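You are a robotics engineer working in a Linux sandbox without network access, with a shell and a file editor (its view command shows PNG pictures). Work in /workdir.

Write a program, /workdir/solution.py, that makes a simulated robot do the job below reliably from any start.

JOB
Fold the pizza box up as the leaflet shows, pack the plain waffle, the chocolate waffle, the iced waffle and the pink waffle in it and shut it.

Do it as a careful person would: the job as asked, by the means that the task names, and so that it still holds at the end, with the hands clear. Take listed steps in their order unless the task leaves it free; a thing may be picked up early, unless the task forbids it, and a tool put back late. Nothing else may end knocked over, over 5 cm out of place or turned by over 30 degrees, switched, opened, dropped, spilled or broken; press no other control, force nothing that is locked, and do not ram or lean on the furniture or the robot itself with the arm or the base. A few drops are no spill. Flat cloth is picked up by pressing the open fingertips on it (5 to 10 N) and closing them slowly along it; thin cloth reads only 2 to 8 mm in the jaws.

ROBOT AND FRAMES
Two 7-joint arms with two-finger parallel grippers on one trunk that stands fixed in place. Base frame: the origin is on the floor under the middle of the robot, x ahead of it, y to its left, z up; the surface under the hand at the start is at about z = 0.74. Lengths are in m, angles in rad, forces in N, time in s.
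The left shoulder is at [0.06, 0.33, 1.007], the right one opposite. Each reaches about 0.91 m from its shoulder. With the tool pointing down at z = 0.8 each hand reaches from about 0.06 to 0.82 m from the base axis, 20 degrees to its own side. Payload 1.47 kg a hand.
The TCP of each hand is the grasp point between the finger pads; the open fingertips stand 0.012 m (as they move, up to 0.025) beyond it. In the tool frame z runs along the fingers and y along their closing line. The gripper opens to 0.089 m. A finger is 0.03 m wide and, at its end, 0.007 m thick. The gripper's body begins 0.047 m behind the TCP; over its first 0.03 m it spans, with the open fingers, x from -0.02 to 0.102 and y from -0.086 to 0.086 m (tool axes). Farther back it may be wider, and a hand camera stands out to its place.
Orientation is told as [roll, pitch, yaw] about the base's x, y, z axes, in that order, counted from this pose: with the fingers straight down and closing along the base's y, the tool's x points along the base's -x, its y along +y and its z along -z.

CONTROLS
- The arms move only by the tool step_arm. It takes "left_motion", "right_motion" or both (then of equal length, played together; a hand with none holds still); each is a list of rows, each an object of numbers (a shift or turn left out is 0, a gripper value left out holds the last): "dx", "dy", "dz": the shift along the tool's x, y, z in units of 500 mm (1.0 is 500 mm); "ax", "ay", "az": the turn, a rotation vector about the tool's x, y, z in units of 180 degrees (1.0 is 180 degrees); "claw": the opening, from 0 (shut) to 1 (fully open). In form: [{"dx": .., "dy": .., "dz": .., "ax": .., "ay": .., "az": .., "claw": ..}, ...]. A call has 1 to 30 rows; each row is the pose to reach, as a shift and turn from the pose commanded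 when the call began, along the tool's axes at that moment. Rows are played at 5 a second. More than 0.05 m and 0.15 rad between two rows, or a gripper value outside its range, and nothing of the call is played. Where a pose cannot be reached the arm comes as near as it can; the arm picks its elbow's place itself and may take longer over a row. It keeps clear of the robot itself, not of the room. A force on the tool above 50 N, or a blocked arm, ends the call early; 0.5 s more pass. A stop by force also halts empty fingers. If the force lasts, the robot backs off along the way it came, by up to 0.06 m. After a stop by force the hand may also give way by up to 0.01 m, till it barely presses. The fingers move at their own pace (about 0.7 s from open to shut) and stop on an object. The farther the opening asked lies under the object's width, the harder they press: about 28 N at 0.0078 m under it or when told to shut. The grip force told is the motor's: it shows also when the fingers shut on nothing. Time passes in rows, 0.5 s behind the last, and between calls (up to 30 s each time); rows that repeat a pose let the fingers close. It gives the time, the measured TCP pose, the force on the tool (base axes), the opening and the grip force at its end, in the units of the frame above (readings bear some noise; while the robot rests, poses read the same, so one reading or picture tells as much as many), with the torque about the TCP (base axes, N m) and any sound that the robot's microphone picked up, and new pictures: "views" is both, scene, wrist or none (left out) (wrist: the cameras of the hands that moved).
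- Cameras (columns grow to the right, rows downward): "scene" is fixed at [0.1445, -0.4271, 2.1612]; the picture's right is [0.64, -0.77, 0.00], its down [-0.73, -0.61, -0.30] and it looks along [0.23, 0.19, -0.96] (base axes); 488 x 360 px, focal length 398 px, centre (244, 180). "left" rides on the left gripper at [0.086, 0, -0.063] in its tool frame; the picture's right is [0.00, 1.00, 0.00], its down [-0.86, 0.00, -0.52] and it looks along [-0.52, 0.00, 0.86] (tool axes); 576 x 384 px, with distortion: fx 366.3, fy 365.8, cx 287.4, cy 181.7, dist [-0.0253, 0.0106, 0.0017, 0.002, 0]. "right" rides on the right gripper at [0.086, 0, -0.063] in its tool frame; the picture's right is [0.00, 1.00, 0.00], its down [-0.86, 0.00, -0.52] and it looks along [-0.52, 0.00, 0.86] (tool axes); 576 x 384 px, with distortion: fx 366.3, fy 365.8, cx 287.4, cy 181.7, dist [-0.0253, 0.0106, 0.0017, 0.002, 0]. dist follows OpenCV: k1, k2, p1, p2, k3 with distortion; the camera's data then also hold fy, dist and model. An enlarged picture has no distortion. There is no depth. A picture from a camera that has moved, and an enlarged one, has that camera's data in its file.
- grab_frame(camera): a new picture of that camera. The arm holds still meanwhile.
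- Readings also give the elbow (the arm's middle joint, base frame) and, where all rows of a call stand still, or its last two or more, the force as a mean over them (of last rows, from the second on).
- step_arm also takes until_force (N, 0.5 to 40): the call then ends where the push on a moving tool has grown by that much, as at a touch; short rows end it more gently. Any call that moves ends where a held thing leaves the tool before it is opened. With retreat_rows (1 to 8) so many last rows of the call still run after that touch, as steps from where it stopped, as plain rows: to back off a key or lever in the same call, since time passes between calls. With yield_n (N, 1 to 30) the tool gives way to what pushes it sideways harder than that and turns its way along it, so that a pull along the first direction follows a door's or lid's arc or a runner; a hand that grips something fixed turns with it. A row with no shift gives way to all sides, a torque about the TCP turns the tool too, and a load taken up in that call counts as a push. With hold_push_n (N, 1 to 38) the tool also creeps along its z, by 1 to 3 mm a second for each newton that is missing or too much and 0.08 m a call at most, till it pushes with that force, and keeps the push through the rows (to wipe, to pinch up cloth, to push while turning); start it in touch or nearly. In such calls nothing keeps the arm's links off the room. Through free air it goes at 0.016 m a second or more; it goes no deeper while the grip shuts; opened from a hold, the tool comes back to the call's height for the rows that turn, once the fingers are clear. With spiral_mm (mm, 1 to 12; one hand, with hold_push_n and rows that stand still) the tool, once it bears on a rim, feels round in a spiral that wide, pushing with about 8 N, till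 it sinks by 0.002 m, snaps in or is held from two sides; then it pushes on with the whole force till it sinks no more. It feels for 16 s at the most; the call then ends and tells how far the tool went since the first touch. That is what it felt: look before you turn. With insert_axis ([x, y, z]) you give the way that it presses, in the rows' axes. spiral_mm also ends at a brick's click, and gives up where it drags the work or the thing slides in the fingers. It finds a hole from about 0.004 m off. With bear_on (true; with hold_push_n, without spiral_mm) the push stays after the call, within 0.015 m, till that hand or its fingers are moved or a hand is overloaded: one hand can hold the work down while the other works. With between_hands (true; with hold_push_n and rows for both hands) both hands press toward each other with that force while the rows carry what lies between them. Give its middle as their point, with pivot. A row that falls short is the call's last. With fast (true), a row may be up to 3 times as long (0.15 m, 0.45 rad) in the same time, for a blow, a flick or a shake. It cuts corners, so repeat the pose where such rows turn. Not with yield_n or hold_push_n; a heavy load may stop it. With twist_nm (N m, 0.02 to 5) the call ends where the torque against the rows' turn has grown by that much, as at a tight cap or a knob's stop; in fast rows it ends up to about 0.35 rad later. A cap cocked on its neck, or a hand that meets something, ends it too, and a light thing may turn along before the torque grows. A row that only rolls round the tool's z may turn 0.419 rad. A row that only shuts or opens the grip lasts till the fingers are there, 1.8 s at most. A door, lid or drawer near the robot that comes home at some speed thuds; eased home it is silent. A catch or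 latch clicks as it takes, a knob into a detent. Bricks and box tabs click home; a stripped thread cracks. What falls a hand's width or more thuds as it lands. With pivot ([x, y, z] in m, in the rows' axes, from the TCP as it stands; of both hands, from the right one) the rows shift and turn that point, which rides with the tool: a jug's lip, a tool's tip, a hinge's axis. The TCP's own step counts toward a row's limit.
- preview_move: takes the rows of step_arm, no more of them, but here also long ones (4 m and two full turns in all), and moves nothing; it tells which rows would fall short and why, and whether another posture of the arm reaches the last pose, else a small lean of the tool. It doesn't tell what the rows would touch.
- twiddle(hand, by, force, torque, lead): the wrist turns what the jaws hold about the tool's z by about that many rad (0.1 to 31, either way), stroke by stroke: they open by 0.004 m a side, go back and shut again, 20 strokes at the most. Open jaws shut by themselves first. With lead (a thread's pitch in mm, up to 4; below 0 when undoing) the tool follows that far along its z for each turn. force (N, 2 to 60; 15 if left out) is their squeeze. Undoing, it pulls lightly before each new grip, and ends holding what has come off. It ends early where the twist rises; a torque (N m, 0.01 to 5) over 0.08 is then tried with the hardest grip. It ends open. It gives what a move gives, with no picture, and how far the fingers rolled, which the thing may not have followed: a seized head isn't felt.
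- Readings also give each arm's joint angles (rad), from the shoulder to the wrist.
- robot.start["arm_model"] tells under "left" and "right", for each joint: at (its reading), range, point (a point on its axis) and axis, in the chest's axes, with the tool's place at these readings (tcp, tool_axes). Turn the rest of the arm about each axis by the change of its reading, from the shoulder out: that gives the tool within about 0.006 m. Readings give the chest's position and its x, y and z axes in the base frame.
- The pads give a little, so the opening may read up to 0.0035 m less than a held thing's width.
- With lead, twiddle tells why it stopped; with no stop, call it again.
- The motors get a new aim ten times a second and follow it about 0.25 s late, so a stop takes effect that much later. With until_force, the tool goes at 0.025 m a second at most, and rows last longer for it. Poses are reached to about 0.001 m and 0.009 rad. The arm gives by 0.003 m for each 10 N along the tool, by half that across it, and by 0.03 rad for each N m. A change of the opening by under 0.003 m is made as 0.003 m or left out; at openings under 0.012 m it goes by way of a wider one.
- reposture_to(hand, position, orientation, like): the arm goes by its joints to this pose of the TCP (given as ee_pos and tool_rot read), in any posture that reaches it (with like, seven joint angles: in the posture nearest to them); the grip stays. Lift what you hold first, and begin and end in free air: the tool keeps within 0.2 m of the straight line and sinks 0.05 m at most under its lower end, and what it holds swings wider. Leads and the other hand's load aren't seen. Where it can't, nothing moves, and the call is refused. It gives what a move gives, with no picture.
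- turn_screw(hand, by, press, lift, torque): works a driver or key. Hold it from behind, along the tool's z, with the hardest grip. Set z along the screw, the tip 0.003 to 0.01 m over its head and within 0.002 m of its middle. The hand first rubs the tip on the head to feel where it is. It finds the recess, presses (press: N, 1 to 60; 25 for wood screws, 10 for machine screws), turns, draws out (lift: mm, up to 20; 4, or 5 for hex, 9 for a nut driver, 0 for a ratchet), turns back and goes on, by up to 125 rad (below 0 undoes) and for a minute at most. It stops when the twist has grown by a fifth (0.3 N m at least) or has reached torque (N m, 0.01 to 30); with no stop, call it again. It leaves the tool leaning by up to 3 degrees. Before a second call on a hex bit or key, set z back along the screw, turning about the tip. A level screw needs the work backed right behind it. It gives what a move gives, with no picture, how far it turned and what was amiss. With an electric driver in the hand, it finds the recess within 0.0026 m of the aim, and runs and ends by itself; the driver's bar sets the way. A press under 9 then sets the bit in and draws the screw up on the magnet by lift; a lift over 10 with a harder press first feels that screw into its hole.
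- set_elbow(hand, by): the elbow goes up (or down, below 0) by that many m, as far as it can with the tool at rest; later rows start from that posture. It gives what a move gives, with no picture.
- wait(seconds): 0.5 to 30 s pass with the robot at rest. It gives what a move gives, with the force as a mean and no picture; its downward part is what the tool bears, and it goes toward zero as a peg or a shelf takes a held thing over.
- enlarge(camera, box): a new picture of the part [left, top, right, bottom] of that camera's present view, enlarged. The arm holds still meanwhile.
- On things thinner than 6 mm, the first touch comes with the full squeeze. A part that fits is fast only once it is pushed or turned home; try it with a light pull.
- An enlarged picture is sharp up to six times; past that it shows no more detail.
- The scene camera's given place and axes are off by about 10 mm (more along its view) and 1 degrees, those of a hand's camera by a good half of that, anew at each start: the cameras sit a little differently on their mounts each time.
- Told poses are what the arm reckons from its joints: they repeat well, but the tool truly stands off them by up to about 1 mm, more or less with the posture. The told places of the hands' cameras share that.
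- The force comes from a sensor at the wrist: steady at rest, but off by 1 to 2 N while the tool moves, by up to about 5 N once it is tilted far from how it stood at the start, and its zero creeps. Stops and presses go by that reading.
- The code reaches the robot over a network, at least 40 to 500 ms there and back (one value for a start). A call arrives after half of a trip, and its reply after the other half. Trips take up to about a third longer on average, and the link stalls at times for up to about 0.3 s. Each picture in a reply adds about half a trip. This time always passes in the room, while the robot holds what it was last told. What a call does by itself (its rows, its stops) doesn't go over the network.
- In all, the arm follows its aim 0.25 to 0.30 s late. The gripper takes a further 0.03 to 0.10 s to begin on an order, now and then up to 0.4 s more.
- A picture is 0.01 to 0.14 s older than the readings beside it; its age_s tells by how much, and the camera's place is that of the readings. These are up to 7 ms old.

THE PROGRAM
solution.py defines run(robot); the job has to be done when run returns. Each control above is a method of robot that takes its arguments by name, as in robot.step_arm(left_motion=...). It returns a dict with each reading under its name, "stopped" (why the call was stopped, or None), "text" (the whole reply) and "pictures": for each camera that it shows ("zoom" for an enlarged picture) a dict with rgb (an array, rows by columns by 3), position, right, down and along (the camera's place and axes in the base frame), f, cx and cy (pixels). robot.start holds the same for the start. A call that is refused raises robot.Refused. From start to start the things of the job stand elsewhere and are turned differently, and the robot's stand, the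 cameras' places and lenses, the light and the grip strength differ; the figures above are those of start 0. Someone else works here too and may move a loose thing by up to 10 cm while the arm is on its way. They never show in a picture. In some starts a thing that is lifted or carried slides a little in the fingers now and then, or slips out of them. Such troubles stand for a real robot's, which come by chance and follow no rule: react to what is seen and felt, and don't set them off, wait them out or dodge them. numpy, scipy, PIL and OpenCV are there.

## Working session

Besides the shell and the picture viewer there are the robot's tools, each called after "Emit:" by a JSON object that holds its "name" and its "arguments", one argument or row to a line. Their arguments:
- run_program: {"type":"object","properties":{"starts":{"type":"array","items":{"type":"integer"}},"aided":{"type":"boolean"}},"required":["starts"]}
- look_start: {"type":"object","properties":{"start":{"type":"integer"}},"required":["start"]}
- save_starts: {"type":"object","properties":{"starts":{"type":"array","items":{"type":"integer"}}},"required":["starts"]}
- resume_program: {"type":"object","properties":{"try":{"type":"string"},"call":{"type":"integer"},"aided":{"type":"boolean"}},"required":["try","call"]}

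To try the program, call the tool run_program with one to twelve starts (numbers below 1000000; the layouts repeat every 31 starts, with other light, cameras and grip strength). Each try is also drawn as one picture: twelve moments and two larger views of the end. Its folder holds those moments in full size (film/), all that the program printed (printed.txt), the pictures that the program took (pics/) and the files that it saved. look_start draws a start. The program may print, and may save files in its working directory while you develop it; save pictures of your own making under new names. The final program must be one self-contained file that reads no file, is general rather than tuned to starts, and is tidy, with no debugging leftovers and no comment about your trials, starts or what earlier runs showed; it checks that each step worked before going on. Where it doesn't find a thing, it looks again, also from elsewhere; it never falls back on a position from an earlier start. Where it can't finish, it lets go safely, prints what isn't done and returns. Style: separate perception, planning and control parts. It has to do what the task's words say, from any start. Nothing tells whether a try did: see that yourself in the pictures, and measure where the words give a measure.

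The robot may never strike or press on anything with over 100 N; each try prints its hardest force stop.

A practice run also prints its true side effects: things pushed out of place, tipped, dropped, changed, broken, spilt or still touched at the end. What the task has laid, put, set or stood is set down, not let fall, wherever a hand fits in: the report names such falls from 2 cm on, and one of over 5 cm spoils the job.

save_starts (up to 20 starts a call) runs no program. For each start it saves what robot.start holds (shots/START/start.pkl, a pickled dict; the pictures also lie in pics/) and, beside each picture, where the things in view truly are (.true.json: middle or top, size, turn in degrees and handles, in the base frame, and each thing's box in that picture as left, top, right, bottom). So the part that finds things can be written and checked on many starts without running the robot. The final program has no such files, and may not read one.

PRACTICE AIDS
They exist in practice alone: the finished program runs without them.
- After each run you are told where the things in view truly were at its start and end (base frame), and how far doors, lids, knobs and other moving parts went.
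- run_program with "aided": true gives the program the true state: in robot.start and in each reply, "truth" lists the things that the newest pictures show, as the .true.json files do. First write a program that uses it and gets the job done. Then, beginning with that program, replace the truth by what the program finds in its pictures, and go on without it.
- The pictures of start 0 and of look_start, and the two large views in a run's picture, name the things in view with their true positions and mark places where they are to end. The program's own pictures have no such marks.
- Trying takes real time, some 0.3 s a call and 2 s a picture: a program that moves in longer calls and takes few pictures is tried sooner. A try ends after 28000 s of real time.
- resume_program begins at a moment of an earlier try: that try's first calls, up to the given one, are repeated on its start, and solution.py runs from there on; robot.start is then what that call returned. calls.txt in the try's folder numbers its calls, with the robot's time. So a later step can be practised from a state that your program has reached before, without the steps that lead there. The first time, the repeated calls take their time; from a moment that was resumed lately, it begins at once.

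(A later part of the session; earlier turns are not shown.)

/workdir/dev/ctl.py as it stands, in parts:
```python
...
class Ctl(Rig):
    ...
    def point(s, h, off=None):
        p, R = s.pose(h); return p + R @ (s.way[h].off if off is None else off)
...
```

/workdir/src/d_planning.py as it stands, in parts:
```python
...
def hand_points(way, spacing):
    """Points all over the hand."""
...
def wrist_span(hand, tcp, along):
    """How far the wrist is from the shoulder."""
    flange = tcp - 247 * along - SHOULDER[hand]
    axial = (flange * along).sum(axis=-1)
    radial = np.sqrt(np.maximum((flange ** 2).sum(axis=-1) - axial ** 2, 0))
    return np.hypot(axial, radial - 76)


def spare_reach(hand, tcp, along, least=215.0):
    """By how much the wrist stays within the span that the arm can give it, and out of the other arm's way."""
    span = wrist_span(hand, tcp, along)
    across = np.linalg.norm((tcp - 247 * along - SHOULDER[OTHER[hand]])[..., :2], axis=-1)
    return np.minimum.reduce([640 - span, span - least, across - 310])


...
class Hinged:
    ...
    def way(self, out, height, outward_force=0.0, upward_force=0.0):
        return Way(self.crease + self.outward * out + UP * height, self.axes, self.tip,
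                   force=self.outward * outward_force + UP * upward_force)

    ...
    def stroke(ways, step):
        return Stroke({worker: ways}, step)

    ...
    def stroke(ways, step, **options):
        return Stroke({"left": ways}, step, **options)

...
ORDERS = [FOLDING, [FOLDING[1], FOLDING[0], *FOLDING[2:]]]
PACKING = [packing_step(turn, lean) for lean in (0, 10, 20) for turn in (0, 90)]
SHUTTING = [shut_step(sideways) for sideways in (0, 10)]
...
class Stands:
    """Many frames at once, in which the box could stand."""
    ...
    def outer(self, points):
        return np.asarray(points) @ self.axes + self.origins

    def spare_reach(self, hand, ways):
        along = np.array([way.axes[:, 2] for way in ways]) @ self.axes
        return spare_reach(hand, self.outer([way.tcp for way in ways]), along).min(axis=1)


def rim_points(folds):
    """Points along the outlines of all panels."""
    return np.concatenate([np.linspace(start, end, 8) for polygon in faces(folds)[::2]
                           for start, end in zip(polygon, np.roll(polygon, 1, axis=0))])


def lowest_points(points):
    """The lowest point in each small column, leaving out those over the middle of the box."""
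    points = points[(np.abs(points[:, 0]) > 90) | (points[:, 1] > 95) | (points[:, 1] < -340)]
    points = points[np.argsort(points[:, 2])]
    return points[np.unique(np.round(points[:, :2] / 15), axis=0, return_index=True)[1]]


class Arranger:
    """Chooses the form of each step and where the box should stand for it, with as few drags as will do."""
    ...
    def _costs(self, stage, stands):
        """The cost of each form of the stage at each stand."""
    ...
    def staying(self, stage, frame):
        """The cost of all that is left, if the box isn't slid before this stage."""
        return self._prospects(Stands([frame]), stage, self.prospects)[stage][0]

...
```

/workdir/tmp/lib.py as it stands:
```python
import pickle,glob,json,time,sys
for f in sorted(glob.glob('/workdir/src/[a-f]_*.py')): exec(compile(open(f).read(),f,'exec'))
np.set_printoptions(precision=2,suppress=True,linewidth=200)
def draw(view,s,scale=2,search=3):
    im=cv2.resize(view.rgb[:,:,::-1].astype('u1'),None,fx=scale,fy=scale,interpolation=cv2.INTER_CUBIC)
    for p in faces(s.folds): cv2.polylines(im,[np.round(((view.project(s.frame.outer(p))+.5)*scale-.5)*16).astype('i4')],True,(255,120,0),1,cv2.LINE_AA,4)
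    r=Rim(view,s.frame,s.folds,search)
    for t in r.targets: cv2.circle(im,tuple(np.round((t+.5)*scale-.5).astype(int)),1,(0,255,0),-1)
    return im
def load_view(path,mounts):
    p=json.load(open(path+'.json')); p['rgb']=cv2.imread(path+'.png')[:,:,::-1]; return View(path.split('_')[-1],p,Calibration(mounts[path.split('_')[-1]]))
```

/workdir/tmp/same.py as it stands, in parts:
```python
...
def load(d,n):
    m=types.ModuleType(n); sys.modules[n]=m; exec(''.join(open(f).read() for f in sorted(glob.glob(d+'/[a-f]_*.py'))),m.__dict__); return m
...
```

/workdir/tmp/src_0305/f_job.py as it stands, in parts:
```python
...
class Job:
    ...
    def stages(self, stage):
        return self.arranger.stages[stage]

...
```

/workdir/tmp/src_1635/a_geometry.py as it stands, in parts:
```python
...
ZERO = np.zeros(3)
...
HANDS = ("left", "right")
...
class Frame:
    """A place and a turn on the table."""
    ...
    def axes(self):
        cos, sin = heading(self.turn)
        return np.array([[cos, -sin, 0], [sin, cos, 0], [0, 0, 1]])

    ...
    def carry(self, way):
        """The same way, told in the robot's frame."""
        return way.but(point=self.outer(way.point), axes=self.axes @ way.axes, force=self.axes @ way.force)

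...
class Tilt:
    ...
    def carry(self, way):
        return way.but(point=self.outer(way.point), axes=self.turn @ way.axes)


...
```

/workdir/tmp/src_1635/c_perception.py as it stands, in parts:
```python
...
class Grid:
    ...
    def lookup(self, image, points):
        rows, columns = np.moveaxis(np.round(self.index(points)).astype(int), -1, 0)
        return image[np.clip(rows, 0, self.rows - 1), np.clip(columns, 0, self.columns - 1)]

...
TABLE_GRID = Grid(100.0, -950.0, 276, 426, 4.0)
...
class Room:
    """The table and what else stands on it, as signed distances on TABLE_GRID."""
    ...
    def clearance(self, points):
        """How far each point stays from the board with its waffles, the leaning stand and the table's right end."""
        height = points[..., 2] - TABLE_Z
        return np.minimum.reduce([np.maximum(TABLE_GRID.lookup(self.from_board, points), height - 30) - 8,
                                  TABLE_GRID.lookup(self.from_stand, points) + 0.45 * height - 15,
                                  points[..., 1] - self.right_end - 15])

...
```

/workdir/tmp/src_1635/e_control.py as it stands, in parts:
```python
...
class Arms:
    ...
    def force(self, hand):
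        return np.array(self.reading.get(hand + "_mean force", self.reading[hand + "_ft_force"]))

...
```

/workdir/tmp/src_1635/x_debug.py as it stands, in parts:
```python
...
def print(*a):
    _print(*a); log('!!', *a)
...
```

```bash
cd /workdir && ls runs/107_start1210 | head -30; sed -n 128,142p runs/107_start1210/calls.txt | cut -c1-260; cat src/x_debug.py; head -c 1500 runs/107_start1210/joints.txt
```

```text
calls.txt
film
film.png
joints.txt
log.txt
pics
printed.txt
solution.py
state_0.pkl
state_1.pkl
state_10.pkl
state_11.pkl
state_12.pkl
state_13.pkl
state_14.pkl
state_2.pkl
state_3.pkl
state_4.pkl
state_5.pkl
state_6.pkl
state_7.pkl
state_8.pkl
state_9.pkl
128 277.3 s grab_frame
129 280.6 s step_arm
130 282.7 s step_arm
131 284.4 s step_arm
132 285.6 s step_arm
133 285.7 s grab_frame
134 288.2 s step_arm
135 289.8 s step_arm
136 291.8 s step_arm
137 294.7 s step_arm
138 297.8 s step_arm
139 302.4 s step_arm
140 305.3 s step_arm
141 306.8 s step_arm
142 306.9 s grab_frame


import pickle as _pickle, traceback as _tb, glob as _glob, os as _os, time as _time
_log = open('log.txt', 'w'); _print = print
def log(*a):
    _print(*a, file=_log); _log.flush()
def print(*a):
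    _print(*a); log('!!', *a)
np.set_printoptions(precision=1, suppress=True, linewidth=200)
SHORT = {'left side': 'fS', 'right side': 'nS', 'left front ear': 'fF', 'right front ear': 'nF', 'left back ear': 'fB', 'right back ear': 'nB', 'front wall': 'FW', 'wall top': 'WT', 'inner wall': 'IW', 'back wall': 'BW', 'lid': 'LID', 'left lid wing': 'fW', 'right lid wing': 'nW', 'lid flap': 'FL'}
_jl = open('joints.txt', 'w')
def print_joints(n, name, r):
    if 'left_joint angles' in r and name != 'grab_frame':
        _print(n, name, round(r['time_s']), *[f"| {np.round(np.array(r[h + '_ee_pos']) * 1000).astype(int).tolist()} {np.round(r[h + '_joint angles'], 1).tolist()} gap {r[h + '_opening'] * 1000:.1f} sq {r[h + '_grasp_force']} F {np.round(r[h + '_ft_force']).astype(int).tolist()}" for h in HANDS], file=_jl); _jl.flush()
    if name == 'reposture_to' and n > 2: log(f'   #{n} jump')
class Spy:
    def __init__(s, robot, n=0): s.robot, s.start, s.Refused, s.n, s.t, s.truth, s.last = robot, robot.start, robot.Refused, n, 0, {}, {}; s.fresh = set()
    def __getattr__(s, name):
        def call(**kw):
            s.n += 1
            r = getattr(s.robot, name)(**kw); s.t = r.get('time_s', s.t); s.last = r
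            s.truth.update({t['name']: t for t in r.get('truth') or []}); s.fresh = {t['name'] for t in r.get('truth') or []}
            print_joints(s.n, name, r)
            for line in r['text'].splitlines():
                if re.search('reach|leant|heard|left the tool|stopp|blocked|slid|slip', line) and not ('until_force' in kw and 'reach' not in line and 'leant' not in line): log(f'   #{s.n} note:', line[:200])
            return r
        return call
    def angles(s):
        return ' '.join(f'{v}={s.truth["pizza box " + k]["now"]:.0f}' for k, v in SHORT.items() if 'pizza box ' + k in s.fresh and abs(s.truth['pizza box ' + k]['now']) > 1.5
                        and not (v in ('fS', 'nS', 'fF', 'nF', 'fB', 'nB', 'FW', 'WT', 'IW') and abs(s.truth['pizza box ' + k]['now'] - 89.5) < 4.6))
    def frame(s, name='pizza box'):
        if name not in s.truth: return None
        b = s.truth[name]; return Frame(b['centre'][0] * 1000, b['centre'][1] * 1000, wrap(b['yaw'] - 180 * (name == 'pizza box')))
def _v(f): return vec(f.x, f.y, f.turn)
def _err(f, t, period=360): return '' if t is None else np.r_[t.inner(f.origin)[:2], wrap(f.turn - t.turn, period)]
_fit = fit_box
def fit_box(views, *a, **k):
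    s = _fit(views, *a, **k)
    log(f'  #{SPY.n} fit', '+'.join(v.camera for v in views[:2]), _v(s.frame), f'agr {s.agreement:.2f} err', _err(s.frame, SPY.frame()), *([np.array([s.folds[k] for k in ('back wall', 'lid', 'flap')])] if 'lid' in s.folds else [])); return s
_fw = find_waffle
def find_waffle(view, name, near, reach, box, floor=None):
    w = _fw(view, name, near, reach, box, floor); t = SPY.truth.get(name + ' waffle', {})
    log(f'  #{SPY.n} spot', name, *([_v(w.frame), w.floor, 'in box', box.inner(w.frame.origin)[:2], 'err', _err(w.frame, SPY.frame(name + ' waffle'), 180)] if w else []), t.get('centre'), t.get('tilt')); return w
_fl = find_leaning
def find_leaning(views, name, near):
    t0 = _time.process_time(); w = _fl(views, name, near); t = SPY.truth.get(name + ' waffle', {})
    log(f'  #{SPY.n} study', name, near[:2], *([_v(w.frame), round(w.floor), turn_of(w.tilt.turn)[:2], 'centre', w.tilt.pivot - 9.5 * w.tilt.turn[:, 2]] if w else []), t.get('centre'), t.get('yaw'), t.get('tilt'), f'{_time.process_time() - t0:.0f}s'); return w
_dr = drift
def drift(w, v):
    d = _dr(w, v); log('   drift', d); return d
_press = Arms.press
def _p(s, hand, grip):
    g = _press(s, hand, grip)
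    if grip.force.any(): log(f'  #{SPY.n} press', hand, round(grip.force[2]), '->', round(g.force[2], 1), 'dz', round(g.point[2] - grip.point[2], 1), s.force(hand))
    return g
Arms.press = _p
_ov = Arms.overshoot
def _o(s, hand, way):
    c = _ov(s, hand, way); log('    edge', round(c @ unit(way.force * (1, 1, 0)), 1)); return c
Arms.overshoot = _o
_Job = Job
class Job(_Job):
    def save(s, tag):
        log(f'== {tag} call {SPY.n} t={SPY.t:.0f}', SPY.angles())
        if s.room: _pickle.dump(dict(tag=tag, n=SPY.n, mounts={k: c.mount for k, c in s.cameras.items()}, woods={k: c.wood_colour for k, c in s.cameras.items()}, order=int(s.arranger.stages[0] is not FOLDING[0]), folds=s.folds, box=_v(s.box), room={k: v for k, v in s.room.__dict__.items() if k != 'board'}, board=_v(s.room.board),
                          waffles={n: (_v(w.frame), w.floor) for n, w in s.waffles.items()}, way={h: w.__dict__ for h, w in s.arms.way.items()}, sent=s.arms.sent, pos=s.arms.reading['left_ee_pos'] + s.arms.reading['right_ee_pos']), open(f'state_{tag}.pkl', 'wb'))
    def fold(s, stage): s.save(stage); _Job.fold(s, stage)
    def pack(s): s.save(12); _Job.pack(s)
    def shut(s): s.save(13); _Job.shut(s); s.save(14)
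    def took(s, step):
        ok = _Job.took(s, step); log('  took', step.name, ok, '|', SPY.angles()); return ok
    def lid_opening(s):
        o = _Job.lid_opening(s); log('  opening', round(o, 1), round(s.folds['flap']), SPY.angles()); return o
    def slide(s, hold, frames):
        log('  slide', _v(frames[0]), _v(frames[-1]), 'two' if 'left' in hold else 'press' if hold['right'].force.any() else 'pinch ' + ('far' if hold['right'].point[0] > 0 else 'near')); _Job.slide(s, hold, frames)
    def play(s, step, grip=None):
        move = s.arms.move; stage = [f for f in s.arranger.stages if f[0].name == step.name][0]
        log('  play', step.name, 'form', [any(s[-2] is step.strokes[-2] for s in (x.strokes, x.mending or x.strokes)) for x in stage].index(True), 'margin', s.arranger.margins(step, s.folds, Stands([s.box])))
        def spy(ways, *a, **k):
            r = move(ways, *a, **k)
            if k.get('push'):
                if VERBOSE: SPY.grab_frame(camera='scene')
                h = step.worker if step.worker in ways else OTHER[step.worker]; B = s.box.axes.T
                if VERBOSE or step.name == 'shut' or ways[h][-1].force.any(): log(f'    #{SPY.n}', np.round(B @ ways[h][-1].force), np.round(B @ s.arms.force(h)), np.round(B @ s.arms.force(OTHER[h])), _err(SPY.frame(), s.box) if SPY.frame() else '', SPY.angles())
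            return r
        s.arms.move = spy
        try: _Job.play(s, step, grip)
        finally: s.arms.move = move
    def take(s, name, carry):
        log('  take', name, carry.lean, carry.flip, carry.endwise, s.box.inner(carry.goal.frame.origin))
        g = _Job.take(s, name, carry); log('   gap', g.gap, s.arms.reading['left_opening'], s.arms.squeeze('left')); return g
VERBOSE = False; RESUME = TEST = None; UNTIL = 99
_run = run
def run(robot):
    global SPY
    SPY = Spy(robot)
    try:
        if not RESUME: return _run(SPY)
        st = _pickle.load(open(RESUME, 'rb')); SPY.n = st['n']
        SPY.start = {**_pickle.load(open('/workdir/shots/0/start.pkl', 'rb')), 'pictures': {}}
        job = Job(SPY); job.arms.reading = robot.start
        job.cameras = {k: Calibration(m, *([st['woods'][k]] if 'woods' in st else [])) for k, m in st['mounts'].items()}; job.folds = st['folds']; job.box = Frame(*st['box'])
        job.room = Room.__new__(Room); job.room.__dict__.update(st['room']); job.room.board = Frame(*st['board'])
        job.arms.way = {h: Way(**w) for h, w in st['way'].items()}; job.arms.sent = st['sent']
        job.waffles = {n: Waffle(Frame(*f), z) for n, (f, z) in st.get('waffles', {}).items()}
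        job.arranger = Arranger(job.room, [*ORDERS[st.get('order', 0)], PACKING, SHUTTING])
        if TEST: return TEST(job)
        for stage in range(st['tag'], min(UNTIL + 1, 12)): job.fold(stage)
        if st['tag'] <= 12 <= UNTIL: job.pack()
        if UNTIL >= 13: job.shut()
    except Exception:
        log(_tb.format_exc()[-900:])
    finally:
        log('end', SPY.t, SPY.angles())
1 reposture_to 4 | [548, 183, 981] [2.2, -0.6, -1.6, 1.8, -0.6, 1.3, -2.4] gap 88.8 sq 0.0 F [0, 0, 0] | [459, -440, 1092] [-0.2, -0.6, -0.1, 2.4, 0.1, 0.8, -0.4] gap 88.8 sq 0.1 F [0, 0, 0]
2 reposture_to 7 | [552, 464, 1105] [-0.4, -0.1, 0.1, 1.8, 0.2, 1.2, -0.4] gap 88.8 sq 0.0 F [-1, 0, 0] | [459, -440, 1092] [-0.2, -0.6, -0.1, 2.4, 0.1, 0.8, -0.4] gap 88.8 sq 0.1 F [0, 0, 0]
4 step_arm 10 | [428, 191, 1167] [-0.3, -0.7, 0.4, 2.1, 0.3, 1.2, 0.1] gap 0.0 sq 22.6 F [0, 0, 0] | [428, -387, 1167] [-0.2, -0.7, 0.0, 2.2, 0.0, 1.2, -0.2] gap 0.0 sq 22.9 F [0, 0, 0]
7 step_arm 13 | [484, 190, 1154] [-0.2, -0.8, 0.6, 2.6, 0.4, 0.4, 0.1] gap 0.0 sq 22.6 F [-1, 0, -1] | [483, -370, 1154] [-0.0, -0.8, -0.1, 2.6, 0.3, 0.3, -0.3] gap 0.0 sq 23.1 F [0, 1, 0]
10 step_arm 16 | [462, 226, 1159] [-0.4, -0.9, 0.6, 2.4, 0.2, 0.8, 0.0] gap 0.0 sq 22.8 F [-1, 0, -1] | [452, -431, 1171] [-0.4, -0.8, 0.2, 2.5, -0.2, 0.7, -0.3] gap 0.0 sq 22.8 F [0, 0, 0]
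14 step_arm 19 | [552, 464, 1104] [-0.5, -0.1, 0.2, 1.8, 0.2, 1.1, -0.4] gap 0.0 sq 23.1 F [0, -1, 0] | [459, -439, 1092] [-0.2, -0.6, -0.1, 2.4, 0.1, 0.8, -0.4] gap 0.0 sq 22.6 F [0, 0, 0]
15 step_arm 24 | [483, -201, 1040] [0.3, 0.6, 0.6, 1.2, 0.2, 1.1, -1.5] gap 0.0 sq 22.8 F [0, 0, 1] | [459, -440, 1092] [-0.2, -0.6, -0.1, 2.4, 0.1, 0.8, -0.4] gap 0.0 sq 22.9 F [0, 0, 0]
17 step_arm 27 | [463, -238, 922] [0.9, 0.5, 0.0, 1.7, -0.1, 0.4, 0.0] gap 0.0 sq 22.9 F [0, -1, 0] | [459, -440, 1092] [-0.2, -0.6, -0.1, 2.4, 0.1, 0.8, -0.4] gap 0.0 sq 22.
```

```bash
cd /workdir && cat tmp/p1.py; ls runs/107_start1210/pics | awk -F_ '$1>=126 && $1<=143' | head -20; grep -n -v "^  #.* fit\|^    " runs/107_start1231/log.txt | cut -c1-200 | head -90
```

```text
exec(open('tmp/lib.py').read())
import os,re
def pics_of(run):
    P=sorted(glob.glob(f'{run}/pics/*.png'),key=lambda p:int(os.path.basename(p).split('_')[0])); P=[p[:-4] for p in P if not os.path.basename(p).startswith('000')]
    N=[int(l.split()[0]) for l in open(run+'/calls.txt') if 'grab_frame' in l]
    return dict(zip(N[::-1],P[::-1]))
if __name__=='__main__':
    P=pics_of('runs/'+sys.argv[1]); ims=[]
    for n in sys.argv[2:]:
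        im=cv2.resize(cv2.imread(P[int(n)]+'.png'),(720,480)); cv2.putText(im,n,(5,25),0,0.8,(0,255,255),2); ims.append(im)
    if len(ims)%2: ims.append(ims[0]*0)
    cv2.imwrite('tmp/a.png',np.vstack([np.hstack(ims[i:i+2]) for i in range(0,len(ims),2)]))
131_right.json
131_right.png
143_right.json
143_right.png
1:   #23 jump
2:   #31 jump
4:== 0 call 35 t=55 
6:  #41 press left 28 -> 27.0 dz -0.3 [-1.1 -0.2 28.2]
8:  play near side form 0 margin [14.1]
14:  took near side True | nF=-38 nB=-39
15:== 1 call 55 t=114 nF=-38 nB=-39
16:  slide [624.1 -95.3  -4.5] [469. -20.  14.] pinch near
19:  #71 press left 28 -> 24.8 dz -0.1 [-1.6  0.1 27.6]
21:  play far side form 0 margin [16.5]
22:   #75 jump
28:  took far side False | fS=4 nF=-38 nB=-38
30:  #94 press left 28 -> 24.8 dz -0.3 [-1.9 -0.7 29.6]
32:  play far side form 0 margin [15.5]
38:  took far side True | fF=-39 nF=-38 fB=-40 nB=-38
39:== 2 call 108 t=237 fF=-39 nF=-38 fB=-40 nB=-38
41:  #114 press right 22 -> 20.5 dz -0.3 [-0.3  0.8 19.6]
43:  play near front ear form 0 margin [26.2]
45:  took near front ear True | fB=-40 nB=-38
46:== 3 call 126 t=273 fB=-40 nB=-38
48:  #132 press right 22 -> 20.3 dz 0.1 [ 0.5  0.9 19.3]
50:  play far front ear form 0 margin [24.3]
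52:  took far front ear True | fB=-40 nB=-38
53:== 4 call 144 t=308 fB=-40 nB=-38
55:  #150 press right 31 -> 29.3 dz -0.3 [-0.5  1.5 29.6]
57:  play front wall form 0 margin [27.8]
66:   #162 note: stopped in row 19 (right hand): the force on the tool passed its limit at 50 N (the readings are from after the stop); the commanded pose is now the measured one
67:!! trying again: a move was stopped in row 19 (right hand): the force on the tool passed its limit at 50 N (the readings are from after the stop); the commanded pose is now the measured one
70:  #174 press right 31 -> 27.2 dz -0.5 [-1.7  1.  30. ]
72:  play front wall form 0 margin [24.2]
75:   #179 note: heard: click, click
85:  took front wall True | fB=-39 nB=-38
86:== 5 call 193 t=443 fB=-39 nB=-38
88:  #199 press left 22 -> 22.6 dz 0.2 [-0.8 -0.5 23.3]
90:  play near back ear form 0 margin [29.]
92:  took near back ear True | fB=-39
93:== 6 call 208 t=473 fB=-39
95:  #214 press left 22 -> 23.2 dz 0.2 [-0.4 -0.7 23.1]
97:  play far back ear form 0 margin [29.]
99:  took far back ear True | 
100:== 7 call 223 t=501 
102:  #229 press left 25 -> 24.5 dz -0.2 [-1.2  0.6 25.9]
104:  play lid's edge form 0 margin [29.]
108:  took lid's edge True | FL=19
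109:== 8 call 238 t=532 FL=19
111:  #244 press left 18 -> 19.2 dz -0.0 [-2.1 -0.4 20.4]
113:  play back wall form 0 margin [29.]
116:  took back wall True | BW=8
117:== 9 call 256 t=574 BW=8
119:  #262 press left 27 -> 24.3 dz -0.5 [-2.1 -0.  27.6]
121:  play near wing form 0 margin [10.6]
127:  took near wing True | BW=4 LID=-2 nW=96 FL=47
128:== 10 call 276 t=619 BW=4 LID=-2 nW=96 FL=47
130:  #282 press left 27 -> 24.9 dz 1.5 [-2.1  0.6 27.3]
132:  play far wing form 1 margin [12.4]
138:  took far wing False | BW=3 LID=-2 nW=96 FL=47
140:  #302 press left 27 -> 25.8 dz 1.7 [-2.   0.3 28.1]
142:  play far wing form 1 margin [12.4]
148:  took far wing False | BW=2 LID=-2 fW=2 nW=96 FL=47
149:  slide [467.8 -16.5  13.6] [469.  40.   7.] pinch near
152:  #332 press left 27 -> 26.6 dz 0.0 [-1.8  0.6 28.5]
154:  play far wing form 0 margin [29.]
160:  took far wing True | fW=98 nW=96 FL=47
161:== 11 call 346 t=781 fW=98 nW=96 FL=47
163:  #352 press left 18 -> 17.3 dz 0.5 [-2.4 -0.7 18.7]
165:  play lid form 0 margin [29.]
168:  took lid True | FL=47
169:== 12 call 364 t=817 FL=47
171:  #368 spot plain [737. 297.  70.] 8.0 in box [297.6 223.6] err [0. 0. 1.] [0.737, 0.297, 0.757] 0
172:  #368 spot chocolate [702. 216.  64.] 8.0 in box [252.8 147.6] err [-0.9 -0.4  0. ] [0.702, 0.217, 0.757] 0
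173:  #368 spot iced [623. 346.  62.] 8.0 in box [190.7 286.5] err [-0.9 -0.5  0. ] [0.623, 0.347, 0.757] 0
174:  #368 spot pink [587. 266.  68.] 8.0 in box [144.9 211.6] err [-0.9 -0.4  0. ] [0.587, 0.267, 0.757] 0
176:  #372 spot plain [737. 297.  70.] 8.0 in box [297.8 222.5] err [0. 0. 1.] [0.737, 0.297, 0.757] 0
177:  take plain 0 -1 False [44.  34.5  0. ]
178:   drift -1
179:   gap 47.0 0.0479 2.2
181:  #384 spot plain [508.8  78.5  97. ] 3.0 in box [44.1 34.5] err [-1.4  0.3  0. ] [0.509, 0.08, 0.752] 0
183:  #388 spot chocolate [702. 217.  64.] 8.0 in box [253.4 147.9] err [0. 0. 0.] [0.702, 0.217, 0.757] 0
184:  take chocolate 0 -1 False [-44.  -38.5   0. ]
185:   drift -1
186:   gap 47.0 0.0479 2.7
188:  #400 spot chocolate [430.6  -4.5  98. ] 3.0 in box [-44.1 -37.6] err [0.5 0.3 0. ] [0.431, -0.005, 0.752] 0
190:  #404 spot iced [622. 346.  62.] 8.0 in box [190.1 285.5] err [-1.4  0.4  0. ] [0.623, 0.347, 0.757] 0
191:  take iced 0 -1 False [ 44.  -38.5   0. ]
192:   drift 0
193:   gap 47.0 0.0479 2.3
195:  #416 spot iced [517.    4.1  97. ] 3.0 in box [ 42.9 -40. ] err [-0.9  0.1  0. ] [0.517, 0.005, 0.752] 0
197:  #420 spot pink [587. 266.  69.] 8.0 in box [145.3 211.4] err [-0.9 -0.4  1. ] [0.587, 0.267, 0.757] 0
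198:  take pink 0 -1 False [-44.   34.5   0. ]
199:   drift 0
```

```bash
cd /workdir && awk '$1>=129 && $1<=137' runs/107_start1210/joints.txt | cut -c1-260; echo; awk '$1>=205 && $1<=213' runs/107_start1210/joints.txt | cut -c1-260; echo; awk '$1>=330 && $1<=338' runs/107_start1210/joints.txt | cut -c1-260; echo; sed -n '18,38p;57,85p;130,160p' runs/107_start1231/log.txt | cut -c1-200
```

```text
129 step_arm 281 | [522, -200, 771] [0.4, 0.9, 0.5, 1.6, 0.4, 0.2, 0.4] gap 0.0 sq 22.5 F [0, -1, 1] | [489, -335, 1023] [-0.5, -0.5, 0.4, 2.5, 0.8, 0.8, -0.7] gap 0.0 sq 20.0 F [0, 0, 0]
130 step_arm 283 | [522, -200, 765] [0.4, 0.9, 0.5, 1.6, 0.4, 0.2, 0.4] gap 0.0 sq 22.9 F [0, -1, 16] | [489, -335, 1024] [-0.5, -0.5, 0.4, 2.5, 0.8, 0.8, -0.7] gap 0.0 sq 20.0 F [0, 0, 0]
131 step_arm 284 | [522, -200, 765] [0.4, 0.9, 0.5, 1.6, 0.4, 0.2, 0.4] gap 0.0 sq 22.3 F [1, 0, 29] | [488, -335, 1024] [-0.5, -0.5, 0.4, 2.5, 0.8, 0.8, -0.7] gap 0.0 sq 19.9 F [0, 0, 0]
132 step_arm 286 | [522, -200, 765] [0.4, 0.9, 0.5, 1.6, 0.4, 0.2, 0.4] gap 0.0 sq 22.6 F [1, 0, 29] | [488, -335, 1024] [-0.5, -0.5, 0.4, 2.5, 0.8, 0.8, -0.7] gap 0.0 sq 21.0 F [0, 0, 0]
134 step_arm 288 | [522, -200, 765] [0.4, 0.9, 0.5, 1.6, 0.4, 0.2, 0.4] gap 0.0 sq 22.6 F [0, 0, 30] | [357, -257, 835] [-0.5, -0.5, 0.9, 2.8, 0.5, 0.7, -0.3] gap 0.0 sq 20.6 F [0, 0, 0]
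135 step_arm 290 | [522, -200, 765] [0.4, 0.9, 0.5, 1.6, 0.4, 0.2, 0.4] gap 0.0 sq 22.7 F [0, 0, 29] | [357, -256, 770] [-0.7, -0.2, 1.1, 2.8, 0.4, 0.4, -0.1] gap 0.0 sq 20.3 F [0, 0, 0]
136 step_arm 292 | [522, -201, 766] [0.4, 0.9, 0.5, 1.6, 0.4, 0.2, 0.4] gap 0.0 sq 22.6 F [0, 0, 3] | [360, -256, 765] [-0.8, -0.1, 1.1, 2.8, 0.3, 0.4, -0.1] gap 0.0 sq 19.8 F [0, 0, 0]
137 step_arm 295 | [523, -201, 846] [0.5, 0.7, 0.4, 1.7, 0.4, 0.3, 0.5] gap 30.0 sq 0.1 F [0, -1, 0] | [360, -256, 764] [-0.8, -0.1, 1.1, 2.8, 0.3, 0.4, -0.1] gap 0.0 sq 19.9 F [0, 0, 0]

205 step_arm 447 | [524, -201, 771] [0.4, 0.9, 0.5, 1.6, 0.4, 0.2, 0.4] gap 0.0 sq 20.9 F [0, -1, 1] | [489, -336, 1023] [-0.5, -0.5, 0.4, 2.5, 0.8, 0.8, -0.7] gap 0.0 sq 23.2 F [0, 0, 0]
206 step_arm 449 | [524, -201, 765] [0.4, 0.9, 0.5, 1.6, 0.4, 0.2, 0.4] gap 0.0 sq 21.1 F [0, -1, 16] | [488, -336, 1024] [-0.5, -0.5, 0.4, 2.5, 0.8, 0.8, -0.7] gap 0.0 sq 22.5 F [0, 0, -1]
207 step_arm 451 | [524, -201, 765] [0.4, 0.9, 0.4, 1.6, 0.4, 0.2, 0.4] gap 0.0 sq 20.6 F [0, 0, 29] | [488, -336, 1024] [-0.5, -0.5, 0.4, 2.5, 0.8, 0.8, -0.7] gap 0.0 sq 22.4 F [0, 0, -1]
208 step_arm 452 | [524, -201, 765] [0.4, 0.9, 0.4, 1.6, 0.4, 0.2, 0.4] gap 0.0 sq 20.5 F [0, 0, 29] | [488, -336, 1024] [-0.5, -0.5, 0.4, 2.5, 0.8, 0.8, -0.7] gap 0.0 sq 22.8 F [0, 0, -1]
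210 step_arm 454 | [524, -201, 765] [0.4, 0.9, 0.4, 1.6, 0.4, 0.2, 0.4] gap 0.0 sq 20.6 F [0, 0, 29] | [356, -258, 834] [-0.6, -0.5, 0.9, 2.8, 0.6, 0.7, -0.3] gap 0.0 sq 22.8 F [0, 0, 0]
211 step_arm 456 | [524, -201, 765] [0.4, 0.9, 0.4, 1.6, 0.4, 0.2, 0.4] gap 0.0 sq 20.8 F [0, 0, 29] | [357, -258, 770] [-0.8, -0.2, 1.1, 2.8, 0.4, 0.4, -0.2] gap 0.0 sq 22.8 F [0, 0, -1]
212 step_arm 458 | [524, -201, 766] [0.4, 0.9, 0.5, 1.6, 0.4, 0.2, 0.4] gap 0.0 sq 21.5 F [-1, -1, 2] | [364, -257, 764] [-0.8, -0.1, 1.1, 2.8, 0.3, 0.4, -0.1] gap 0.0 sq 23.2 F [0, 0, 0]
213 step_arm 461 | [524, -201, 846] [0.4, 0.7, 0.4, 1.7, 0.4, 0.4, 0.5] gap 30.0 sq 0.0 F [0, -1, 1] | [364, -257, 765] [-0.8, -0.1, 1.1, 2.8, 0.3, 0.4, -0.1] gap 0.0 sq 22.2 F [0, 0, 0]

330 step_arm 734 | [524, -181, 765] [0.4, 0.9, 0.5, 1.7, 0.4, 0.2, 0.4] gap 0.0 sq 21.1 F [0, 0, 16] | [488, -315, 1024] [-0.5, -0.5, 0.4, 2.5, 0.8, 0.7, -0.6] gap 0.0 sq 21.9 F [0, 0, 0]
331 step_arm 736 | [524, -181, 765] [0.4, 0.9, 0.5, 1.7, 0.4, 0.2, 0.4] gap 0.0 sq 21.0 F [0, -1, 28] | [488, -315, 1024] [-0.5, -0.5, 0.4, 2.5, 0.8, 0.7, -0.6] gap 0.0 sq 21.3 F [0, 0, 0]
332 step_arm 737 | [524, -181, 765] [0.4, 0.9, 0.5, 1.7, 0.4, 0.2, 0.4] gap 0.0 sq 21.9 F [1, -1, 29] | [488, -315, 1024] [-0.5, -0.5, 0.4, 2.5, 0.8, 0.7, -0.6] gap 0.0 sq 21.8 F [0, 0, 0]
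334 step_arm 740 | [524, -181, 765] [0.4, 0.9, 0.5, 1.7, 0.4, 0.2, 0.4] gap 0.0 sq 21.4 F [0, -1, 30] | [356, -236, 835] [-0.5, -0.5, 0.9, 2.8, 0.5, 0.7, -0.2] gap 0.0 sq 21.8 F [0, 0, 0]
335 step_arm 741 | [524, -181, 765] [0.4, 0.9, 0.5, 1.7, 0.4, 0.2, 0.4] gap 0.0 sq 21.1 F [1, -1, 29] | [357, -236, 770] [-0.7, -0.1, 1.1, 2.8, 0.3, 0.4, -0.0] gap 0.0 sq 21.9 F [0, 0, 0]
336 step_arm 744 | [523, -181, 765] [0.4, 0.9, 0.5, 1.7, 0.4, 0.2, 0.4] gap 0.0 sq 21.1 F [12, 1, 26] | [364, -235, 764] [-0.8, -0.1, 1.1, 2.8, 0.1, 0.4, 0.1] gap 0.0 sq 21.8 F [-22, -4, 11]
337 step_arm 749 | [523, -181, 765] [0.4, 0.9, 0.5, 1.7, 0.4, 0.2, 0.4] gap 0.0 sq 21.1 F [11, 1, 26] | [378, -234, 798] [-0.7, -0.2, 1.1, 2.7, 0.4, 0.5, -0.1] gap 0.0 sq 22.5 F [-16, -2, 8]
338 step_arm 751 | [523, -181, 765] [0.4, 0.9, 0.5, 1.7, 0.4, 0.2, 0.4] gap 0.0 sq 21.6 F [1, -1, 29] | [356, -236, 799] [-0.6, -0.3, 1.0, 2.8, 0.5, 0.6, -0.2] gap 0.0 sq 22.2 F [0, 0, 0]

  #67 fit right [468.  -21.   13.8] agr 0.80 err [-1.2 -0.7 -0.2]
  #71 press left 28 -> 24.8 dz -0.1 [-1.6  0.1 27.6]
  #72 fit right [467.9 -20.4  13.8] agr 0.72 err [-1.2 -0.1 -0.2]
  play far side form 0 margin [16.5]
   #75 jump
    #78 [20. -0.  4.] [22.  0.  2.] [-14.   1.  30.] [1.2 0.1 0.2] nF=-38 nB=-39
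    edge 1.1
    #79 [19. -0.  9.] [-0. -0. -0.] [-7.  1. 26.] [5.6 1.1 0.2] fS=4 nF=-38 nB=-38
    #83 [ 8. -0. 25.] [-2. -1. 10.] [-4.  2. 27.] [ 2.6  1.8 -0.8] fS=4 nF=-38 nB=-38
  #88 fit right [468.7 -20.1  13.5] agr 0.51 err [-0.5 -1.  -0.5]
  took far side False | fS=4 nF=-38 nB=-38
  #90 fit right [468.6 -20.2  13.6] agr 0.79 err [-0.6 -1.1 -0.4]
  #94 press left 28 -> 24.8 dz -0.3 [-1.9 -0.7 29.6]
  #95 fit right [468.8 -19.7  13.5] agr 0.69 err [-0.4 -0.7 -0.5]
  play far side form 0 margin [15.5]
    #98 [20. -0.  4.] [19. -1.  3.] [-15.   1.  31.] [0.4 0.7 0.5] fS=4 nF=-38 nB=-38
    edge -0.3
    #99 [19.  0.  9.] [ 7. -0.  2.] [-14.  -0.  30.] [ 0.4  0.7 -0.5] fS=59 nF=-38 nB=-38
    #103 [ 8. -0. 25.] [ 7. -0. 23.] [-7. -1. 28.] [ 0.4  0.7 -0.5] fS=161 fF=-79 nF=-38 fB=-79 nB=-38
  #108 fit right [468.6 -19.9  13.4] agr 0.75 err [-0.6 -0.8  0.4]
  took far side True | fF=-39 nF=-38 fB=-40 nB=-38
  play front wall form 0 margin [27.8]
    #154 [-0. 18.  4.] [ 0. 18.  4.] [ -1. -11.  31.] [ 0.9  1.6 -0.4] fB=-40 nB=-38
    edge 0.2
    #155 [-0. 15. 12.] [-0. 11. 11.] [-0. -9. 30.] [ 0.9  1.6 -0.4] fB=-40 nB=-38 WT=15 IW=44
    #157 [-0.  2. -2.] [-0.  2. -0.] [-1.  0. 30.] [ 0.9  1.6 -0.4] fB=-40 nB=-38 FW=30 WT=12 IW=35
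    #158 [-0.  3.  2.] [-1.  3.  2.] [-0. -1. 30.] [0.9 1.6 0.6] fB=-40 nB=-38 WT=13 IW=34
    #159 [ 0.  9. 20.] [ 1.  6. 16.] [-0. -5. 29.] [0.9 1.6 0.6] fF=103 nF=102 fB=-40 nB=-38 WT=31 IW=38
    #160 [ 0.  0. 13.] [-4.  5. 21.] [-0.  0. 29.] [0.9 1.6 0.6] fF=101 nF=99 fB=-40 nB=-38 WT=64 IW=35
    #161 [ 0. -6.  1.] [ 0. -3.  2.] [-2.  4. 32.] [0.9 1.6 0.6] fB=-40 nB=-38 WT=97 IW=60
   #162 note: stopped in row 19 (right hand): the force on the tool passed its limit at 50 N (the readings are from after the stop); the commanded pose is now the measured one
!! trying again: a move was stopped in row 19 (right hand): the force on the tool passed its limit at 50 N (the readings are from after the stop); the commanded pose is now the measured one
  #168 fit right [468.6 -18.2  13.6] agr 0.63 err [-0.6 -1.1  0.6]
  #170 fit left [468.7 -17.9  13.5] agr 0.43 err [-0.5 -0.8  0.5]
  #174 press right 31 -> 27.2 dz -0.5 [-1.7  1.  30. ]
  #175 fit left [467.9 -17.4  13.5] agr 0.52 err [-1.2 -0.1  0.5]
  play front wall form 0 margin [24.2]
    #178 [ 0. 18.  4.] [ 0. -0. -0.] [ -1. -10.  31.] [ 1.2  0.1 -0.5] fB=-40 nB=-38 WT=80 IW=99
    edge 0.0
   #179 note: heard: click, click
    #179 [-0. 15. 12.] [-0. -0.  0.] [-1. -8. 30.] [1.4 1.1 0.5] fB=-39 nB=-38 WT=80 IW=99
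    #181 [ 0.  2. -2.] [-1. -1.  0.] [-1.  1. 30.] [1.4 1.1 0.5] fB=-39 nB=-38 WT=80 IW=99
    #182 [0. 3. 2.] [-1. -1.  0.] [-2.  0. 30.] [1.4 1.1 0.5] fB=-39 nB=-38 WT=80 IW=99
    #183 [ 0.  9. 20.] [-1. -0.  1.] [-2. -4. 30.] [1.4 1.1 0.5] fB=-39 nB=-38 WT=80 IW=99
    #184 [-0.  0. 13.] [-1. -0.  0.] [-1.  3. 30.] [1.4 1.1 0.5] fB=-39 nB=-38 WT=80 IW=99
    #185 [-0. -6.  1.] [-1.  0.  3.] [-2.  6. 30.] [2.4 0.8 0.5] fB=-39 nB=-38 WT=80 IW=99
    #186 [  0. -22.  -6.] [  2. -21.   0.] [-1. 16. 24.] [1.2 0.1 0.5] fB=-39 nB=-38 WT=82 IW=99
    #188 [ 0.  0. 32.] [ 0. -1. 28.] [-1.  2. 29.] [1.2 0.1 0.5] fB=-39 nB=-38
  #193 fit left [467.6 -17.5  14. ] agr 0.71 err [-1.4 -0.1 -0. ]
  took front wall True | fB=-39 nB=-38
  #282 press left 27 -> 24.9 dz 1.5 [-2.1  0.6 27.3]
  #283 fit right [468.6 -17.7  13.8] agr 0.77 err [-0.5 -0.6 -0.2]
  play far wing form 1 margin [12.4]
    #286 [21.  0.  4.] [21.  0.  2.] [-14.  -1.  26.] [0.5 0.6 0.2] BW=4 nW=96 FL=47
    edge 0.9
    #287 [21. -0.  9.] [ 0.  0. -1.] [-13.  -1.  26.] [0.5 0.6 0.2] BW=4 nW=96 FL=47
    #291 [ 4.  0. 31.] [-10.   2.  26.] [-2. -2. 25.] [0.5 0.6 0.2] BW=4 nW=96 FL=47
  #296 fit right [468.4 -17.6  13.9] agr 0.64 err [-0.7 -0.4 -0.1]
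  took far wing False | BW=3 LID=-2 nW=96 FL=47
  #298 fit right [468.7 -17.5  13.8] agr 0.77 err [-0.4 -0.4 -0.2]
  #302 press left 27 -> 25.8 dz 1.7 [-2.   0.3 28.1]
  #303 fit right [468.7 -17.9  13.9] agr 0.78 err [-0.5 -0.8 -0.1]
  play far wing form 1 margin [12.4]
    #306 [21.  0.  4.] [20.  0.  2.] [-15.   0.  28.] [0.5 0.8 0.1] BW=3 nW=96 FL=47
    edge 0.6
    #307 [21.  0.  9.] [-0.  0. -1.] [-11.  -2.  26.] [2.7 1.3 0.1] BW=2 fW=2 nW=96 FL=47
    #311 [ 4. -0. 31.] [-10.   2.  26.] [-0. -2. 27.] [2.7 1.3 0.1] BW=2 fW=2 nW=96 FL=47
  #316 fit right [467.8 -16.5  13.6] agr 0.63 err [-1.3 -0.2  0.6]
  took far wing False | BW=2 LID=-2 fW=2 nW=96 FL=47
  slide [467.8 -16.5  13.6] [469.  40.   7.] pinch near
  #326 fit right [469.3  40.2   7.1] agr 0.83 err [-0.8 -0.7  0.1]
  #328 fit right [469.2  39.5   7.1] agr 0.65 err [-1.  -1.3  0.1]
  #332 press left 27 -> 26.6 dz 0.0 [-1.8  0.6 28.5]
  #333 fit right [469.1  39.2   7.2] agr 0.76 err [-1.  -0.7  0.2]
  play far wing form 0 margin [29.]
    #336 [21.  0.  4.] [19.  0.  2.] [-16.  -1.  28.] [ 1.   0.7 -0.2] fW=2 nW=96 FL=47
    edge 0.5
    #337 [21. -0.  9.] [16. -0.  7.] [-16.  -1.  28.] [ 1.   0.7 -0.2] fW=47 nW=96 FL=47
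    #341 [ 4. -0. 31.] [-5.  1. 31.] [-4. -1. 28.] [ 1.   0.7 -0.2] fW=172 nW=96 FL=47
  #346 fit right [469.   39.2   7.2] agr 0.64 err [-1.1 -0.7  0.2]
  took far wing True | fW=98 nW=96 FL=47
```

```bash
cd /workdir && python3 tmp/p1.py 107_start1210 126 128 133 142
```

```text
(no output)
```

View /workdir/tmp/a.png

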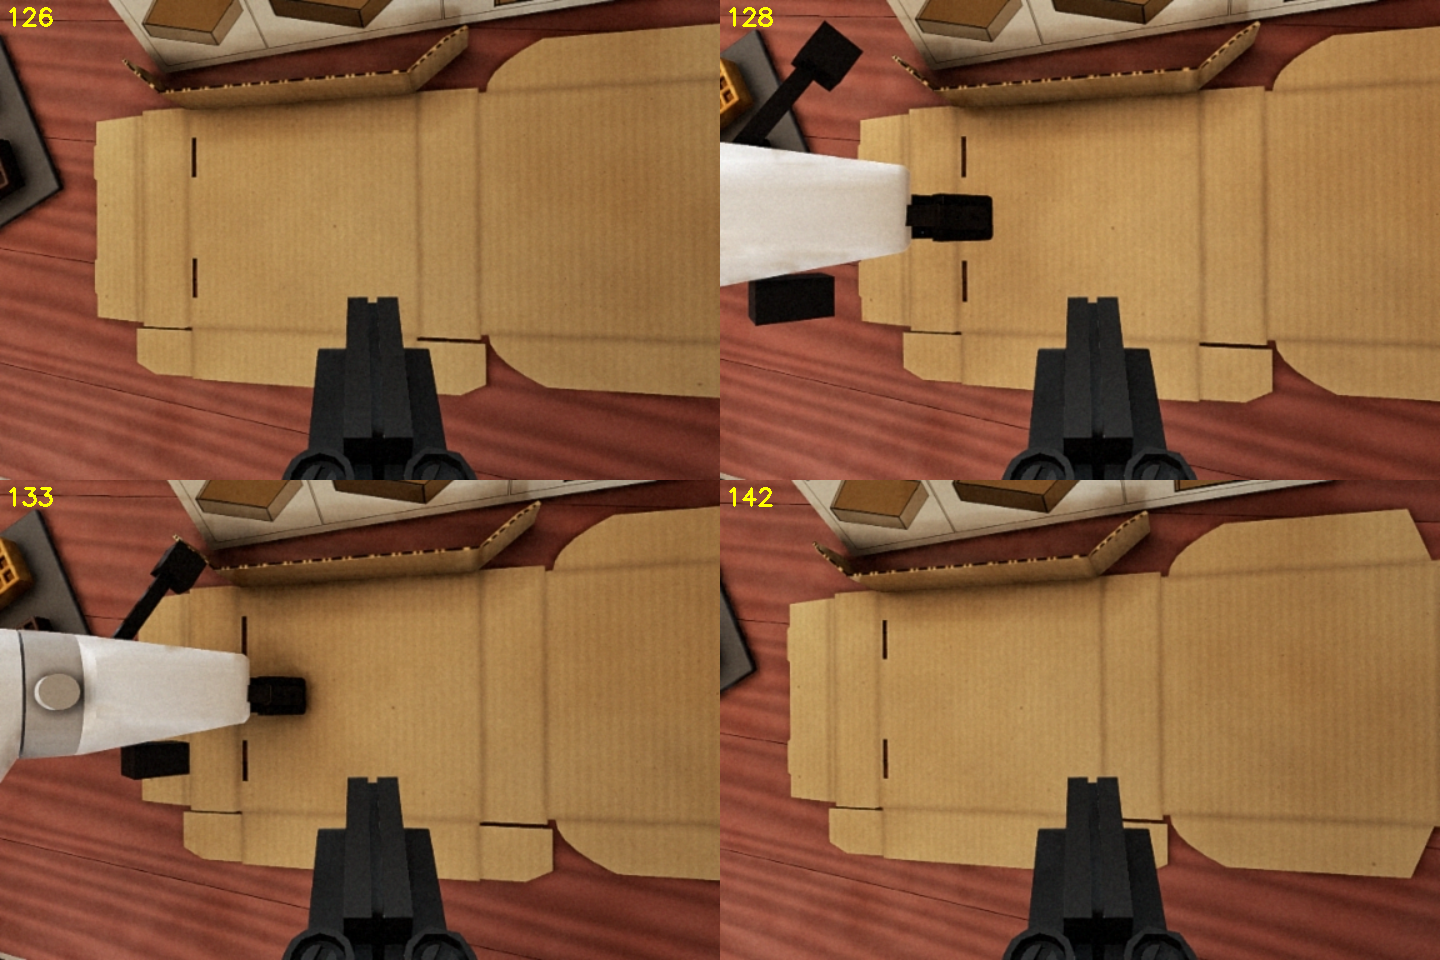

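```bash
cd /workdir && cat tmp/lib.py; cat b.sh; cat > tmp/q1.py <<'E'
exec(open('tmp/lib.py').read())
import pickle
st=pickle.load(open('runs/107_start1210/state_1.pkl','rb'))
room=Room.__new__(Room); room.__dict__.update(st['room']); room.board=Frame(*st['board'])
A=Arranger(room,[*ORDERS[st['order']],PACKING,SHUTTING])
start=pickle.load(open('shots/0/start.pkl','rb'))
print(np.array(start['arm_model']['right']['range']))
step=A.stages[1][0]
for f in (Frame(529,-240,7),Frame(530.3,-259.7,7.1),Frame(529,-260,7),Frame(545,-240,7),Frame(497,-420,28),Frame(561,-240,7)):
    S=Stands([f]); folds=A.folds[1]
    ways = {hand: [way for stroke in step.strokes for way in stroke.ways.get(hand, ())] for hand in HANDS}
    ways['left']+=[step.grip]
    every=ways['left']+ways['right']
    swept = lowest_points(np.concatenate([rim_points(folds)] + [hand_points(way, 200) for way in every]))
    borne = [ZERO, -95 * V, step.grip.point]
    edges = [ZERO] + [way.point for way in every if way.point[2] < 1 and way.force[:2].any()]
    print(f,[S.spare_reach(h,ways[h])[0]-10 for h in HANDS], room.clearance(S.outer(swept)).min(), (TABLE_GRID.lookup(room.within_table,S.outer(borne))-(75,35,25)).min(), TABLE_GRID.lookup(room.within_table,S.outer(edges)).round(), 'cost',A._costs(1,S).min(), 'stay',A.staying(1,f))
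    print('  span', min(wrist_span('right',f.carry(w).tcp,f.carry(w).axes[:,2]) for w in ways['right']))
i=np.argsort(A.prospects[1])[:12]
for k in i: print(A.stands.frames[k],A.prospects[1][k])
E
python3 tmp/q1.py; cat runs/107_start1210/printed.txt | head; ls shots/1 shots/1/pics 2>/dev/null
```

```text
import pickle,glob,json,time,sys
for f in sorted(glob.glob('/workdir/src/[a-f]_*.py')): exec(compile(open(f).read(),f,'exec'))
np.set_printoptions(precision=2,suppress=True,linewidth=200)
def draw(view,s,scale=2,search=3):
    im=cv2.resize(view.rgb[:,:,::-1].astype('u1'),None,fx=scale,fy=scale,interpolation=cv2.INTER_CUBIC)
    for p in faces(s.folds): cv2.polylines(im,[np.round(((view.project(s.frame.outer(p))+.5)*scale-.5)*16).astype('i4')],True,(255,120,0),1,cv2.LINE_AA,4)
    r=Rim(view,s.frame,s.folds,search)
    for t in r.targets: cv2.circle(im,tuple(np.round((t+.5)*scale-.5).astype(int)),1,(0,255,0),-1)
    return im
def load_view(path,mounts):
    p=json.load(open(path+'.json')); p['rgb']=cv2.imread(path+'.png')[:,:,::-1]; return View(path.split('_')[-1],p,Calibration(mounts[path.split('_')[-1]]))
#!/bin/bash
# usage: b.sh [python statements appended]
cd /workdir; cat src/[a-f]_*.py src/x_debug.py > solution.py; for a in "$@"; do echo "$a" >> solution.py; done; python3 -m py_compile solution.py
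[[-3.05  3.05]
 [-2.02  2.06]
 [-3.05  3.05]
 [-0.05  3.16]
 [-3.05  3.05]
 [-1.66  3.11]
 [-3.05  3.05]]
Frame(x=529, y=-240, turn=7) [np.float64(117.7110155593565), np.float64(2.1860947137641062)] 1.7548275197398198 237.0 [[312. 160. 160. 160.]] cost 1.8148622085463786 stay 13.714610466801208
  span 227.1860947137641
Frame(x=530.3, y=-259.7, turn=7.1) [np.float64(103.85758666546019), np.float64(0.5867692816133001)] 1.7548275197398198 241.0 [[316. 164. 164. 164.]] cost 4.26778450861207 stay 16.1675327668669
  span 225.5867692816133
Frame(x=529, y=-260, turn=7) [np.float64(104.40428417860358), np.float64(-0.6687550883825111)] 5.75482751973982 237.0 [[312. 160. 160. 160.]] cost 6.904385685603273 stay 17.913788983337742
  span 224.33124491161743
Frame(x=545, y=-240, turn=7) [np.float64(105.73761501733532), np.float64(18.17978930410851)] -18.24517248026018 253.0 [[328. 176. 176. 176.]] cost 43.81486220854638 stay 55.89974825825483
  span 243.1797893041085
Frame(x=497, y=-420, turn=28) [np.float64(21.91308862796143), np.float64(8.929679265764292)] 10.612496949731394 205.0 [[280. 136. 136. 136.]] cost 9.413634694595729 stay 21.49852074430418
  span 233.92967926576435
Frame(x=561, y=-240, turn=7) [np.float64(93.57342244403833), np.float64(34.17425613454344)] -34.24517248026018 269.0 [[344. 192. 192. 192.]] cost 77.41486220854638 stay 89.49974825825484
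  span 259.17425613454344
Frame(x=np.float64(529.0), y=np.int64(-240), turn=np.int64(7)) 13.714610466801208
Frame(x=np.float64(529.0), y=np.int64(-260), turn=np.int64(7)) 17.913788983337742
Frame(x=np.float64(497.0), y=np.int64(-420), turn=np.int64(28)) 21.49852074430418
Frame(x=np.float64(529.0), y=np.int64(-400), turn=np.int64(14)) 22.14920194346152
Frame(x=np.float64(513.0), y=np.int64(-420), turn=np.int64(21)) 22.472054714365704
Frame(x=np.float64(529.0), y=np.int64(-420), turn=np.int64(21)) 24.45422217671328
Frame(x=np.float64(513.0), y=np.int64(-400), turn=np.int64(21)) 25.092063281551454
Frame(x=np.float64(529.0), y=np.int64(-380), turn=np.int64(14)) 25.808387553585675
Frame(x=np.float64(529.0), y=np.int64(-220), turn=np.int64(7)) 25.98488604970845
Frame(x=np.float64(481.0), y=np.int64(-420), turn=np.int64(35)) 27.132632528947095
Frame(x=np.float64(513.0), y=np.int64(-420), turn=np.int64(28)) 28.425180048121256
Frame(x=np.float64(529.0), y=np.int64(-280), turn=np.int64(7)) 28.628993485147515
trying again: a move was stopped in row 7 (right hand): the force on the tool passed its limit at 50 N (the readings are from after the stop); the commanded pose is now the measured one
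trying again: a move was stopped in row 8 (right hand): the force on the tool passed its limit at 50 N (the readings are from after the stop); the commanded pose is now the measured one
trying again: a move was stopped in row 7 (right hand): the force on the tool passed its limit at 50 N (the readings are from after the stop); the commanded pose is now the measured one
trying again: a move was stopped in row 7 (right hand): the force on the tool passed its limit at 50 N (the readings are from after the stop); the commanded pose is now the measured one
trying again: a move was stopped in row 8 (right hand): the force on the tool passed its limit at 50 N (the readings are from after the stop); the commanded pose is now the measured one
done: the box is folded, packed and shut
shots/1:
pics
start.pkl

shots/1/pics:
000_left.json
000_left.png
000_left.true.json
000_right.json
000_right.png
000_right.true.json
000_scene.json
000_scene.png
000_scene.true.json
```

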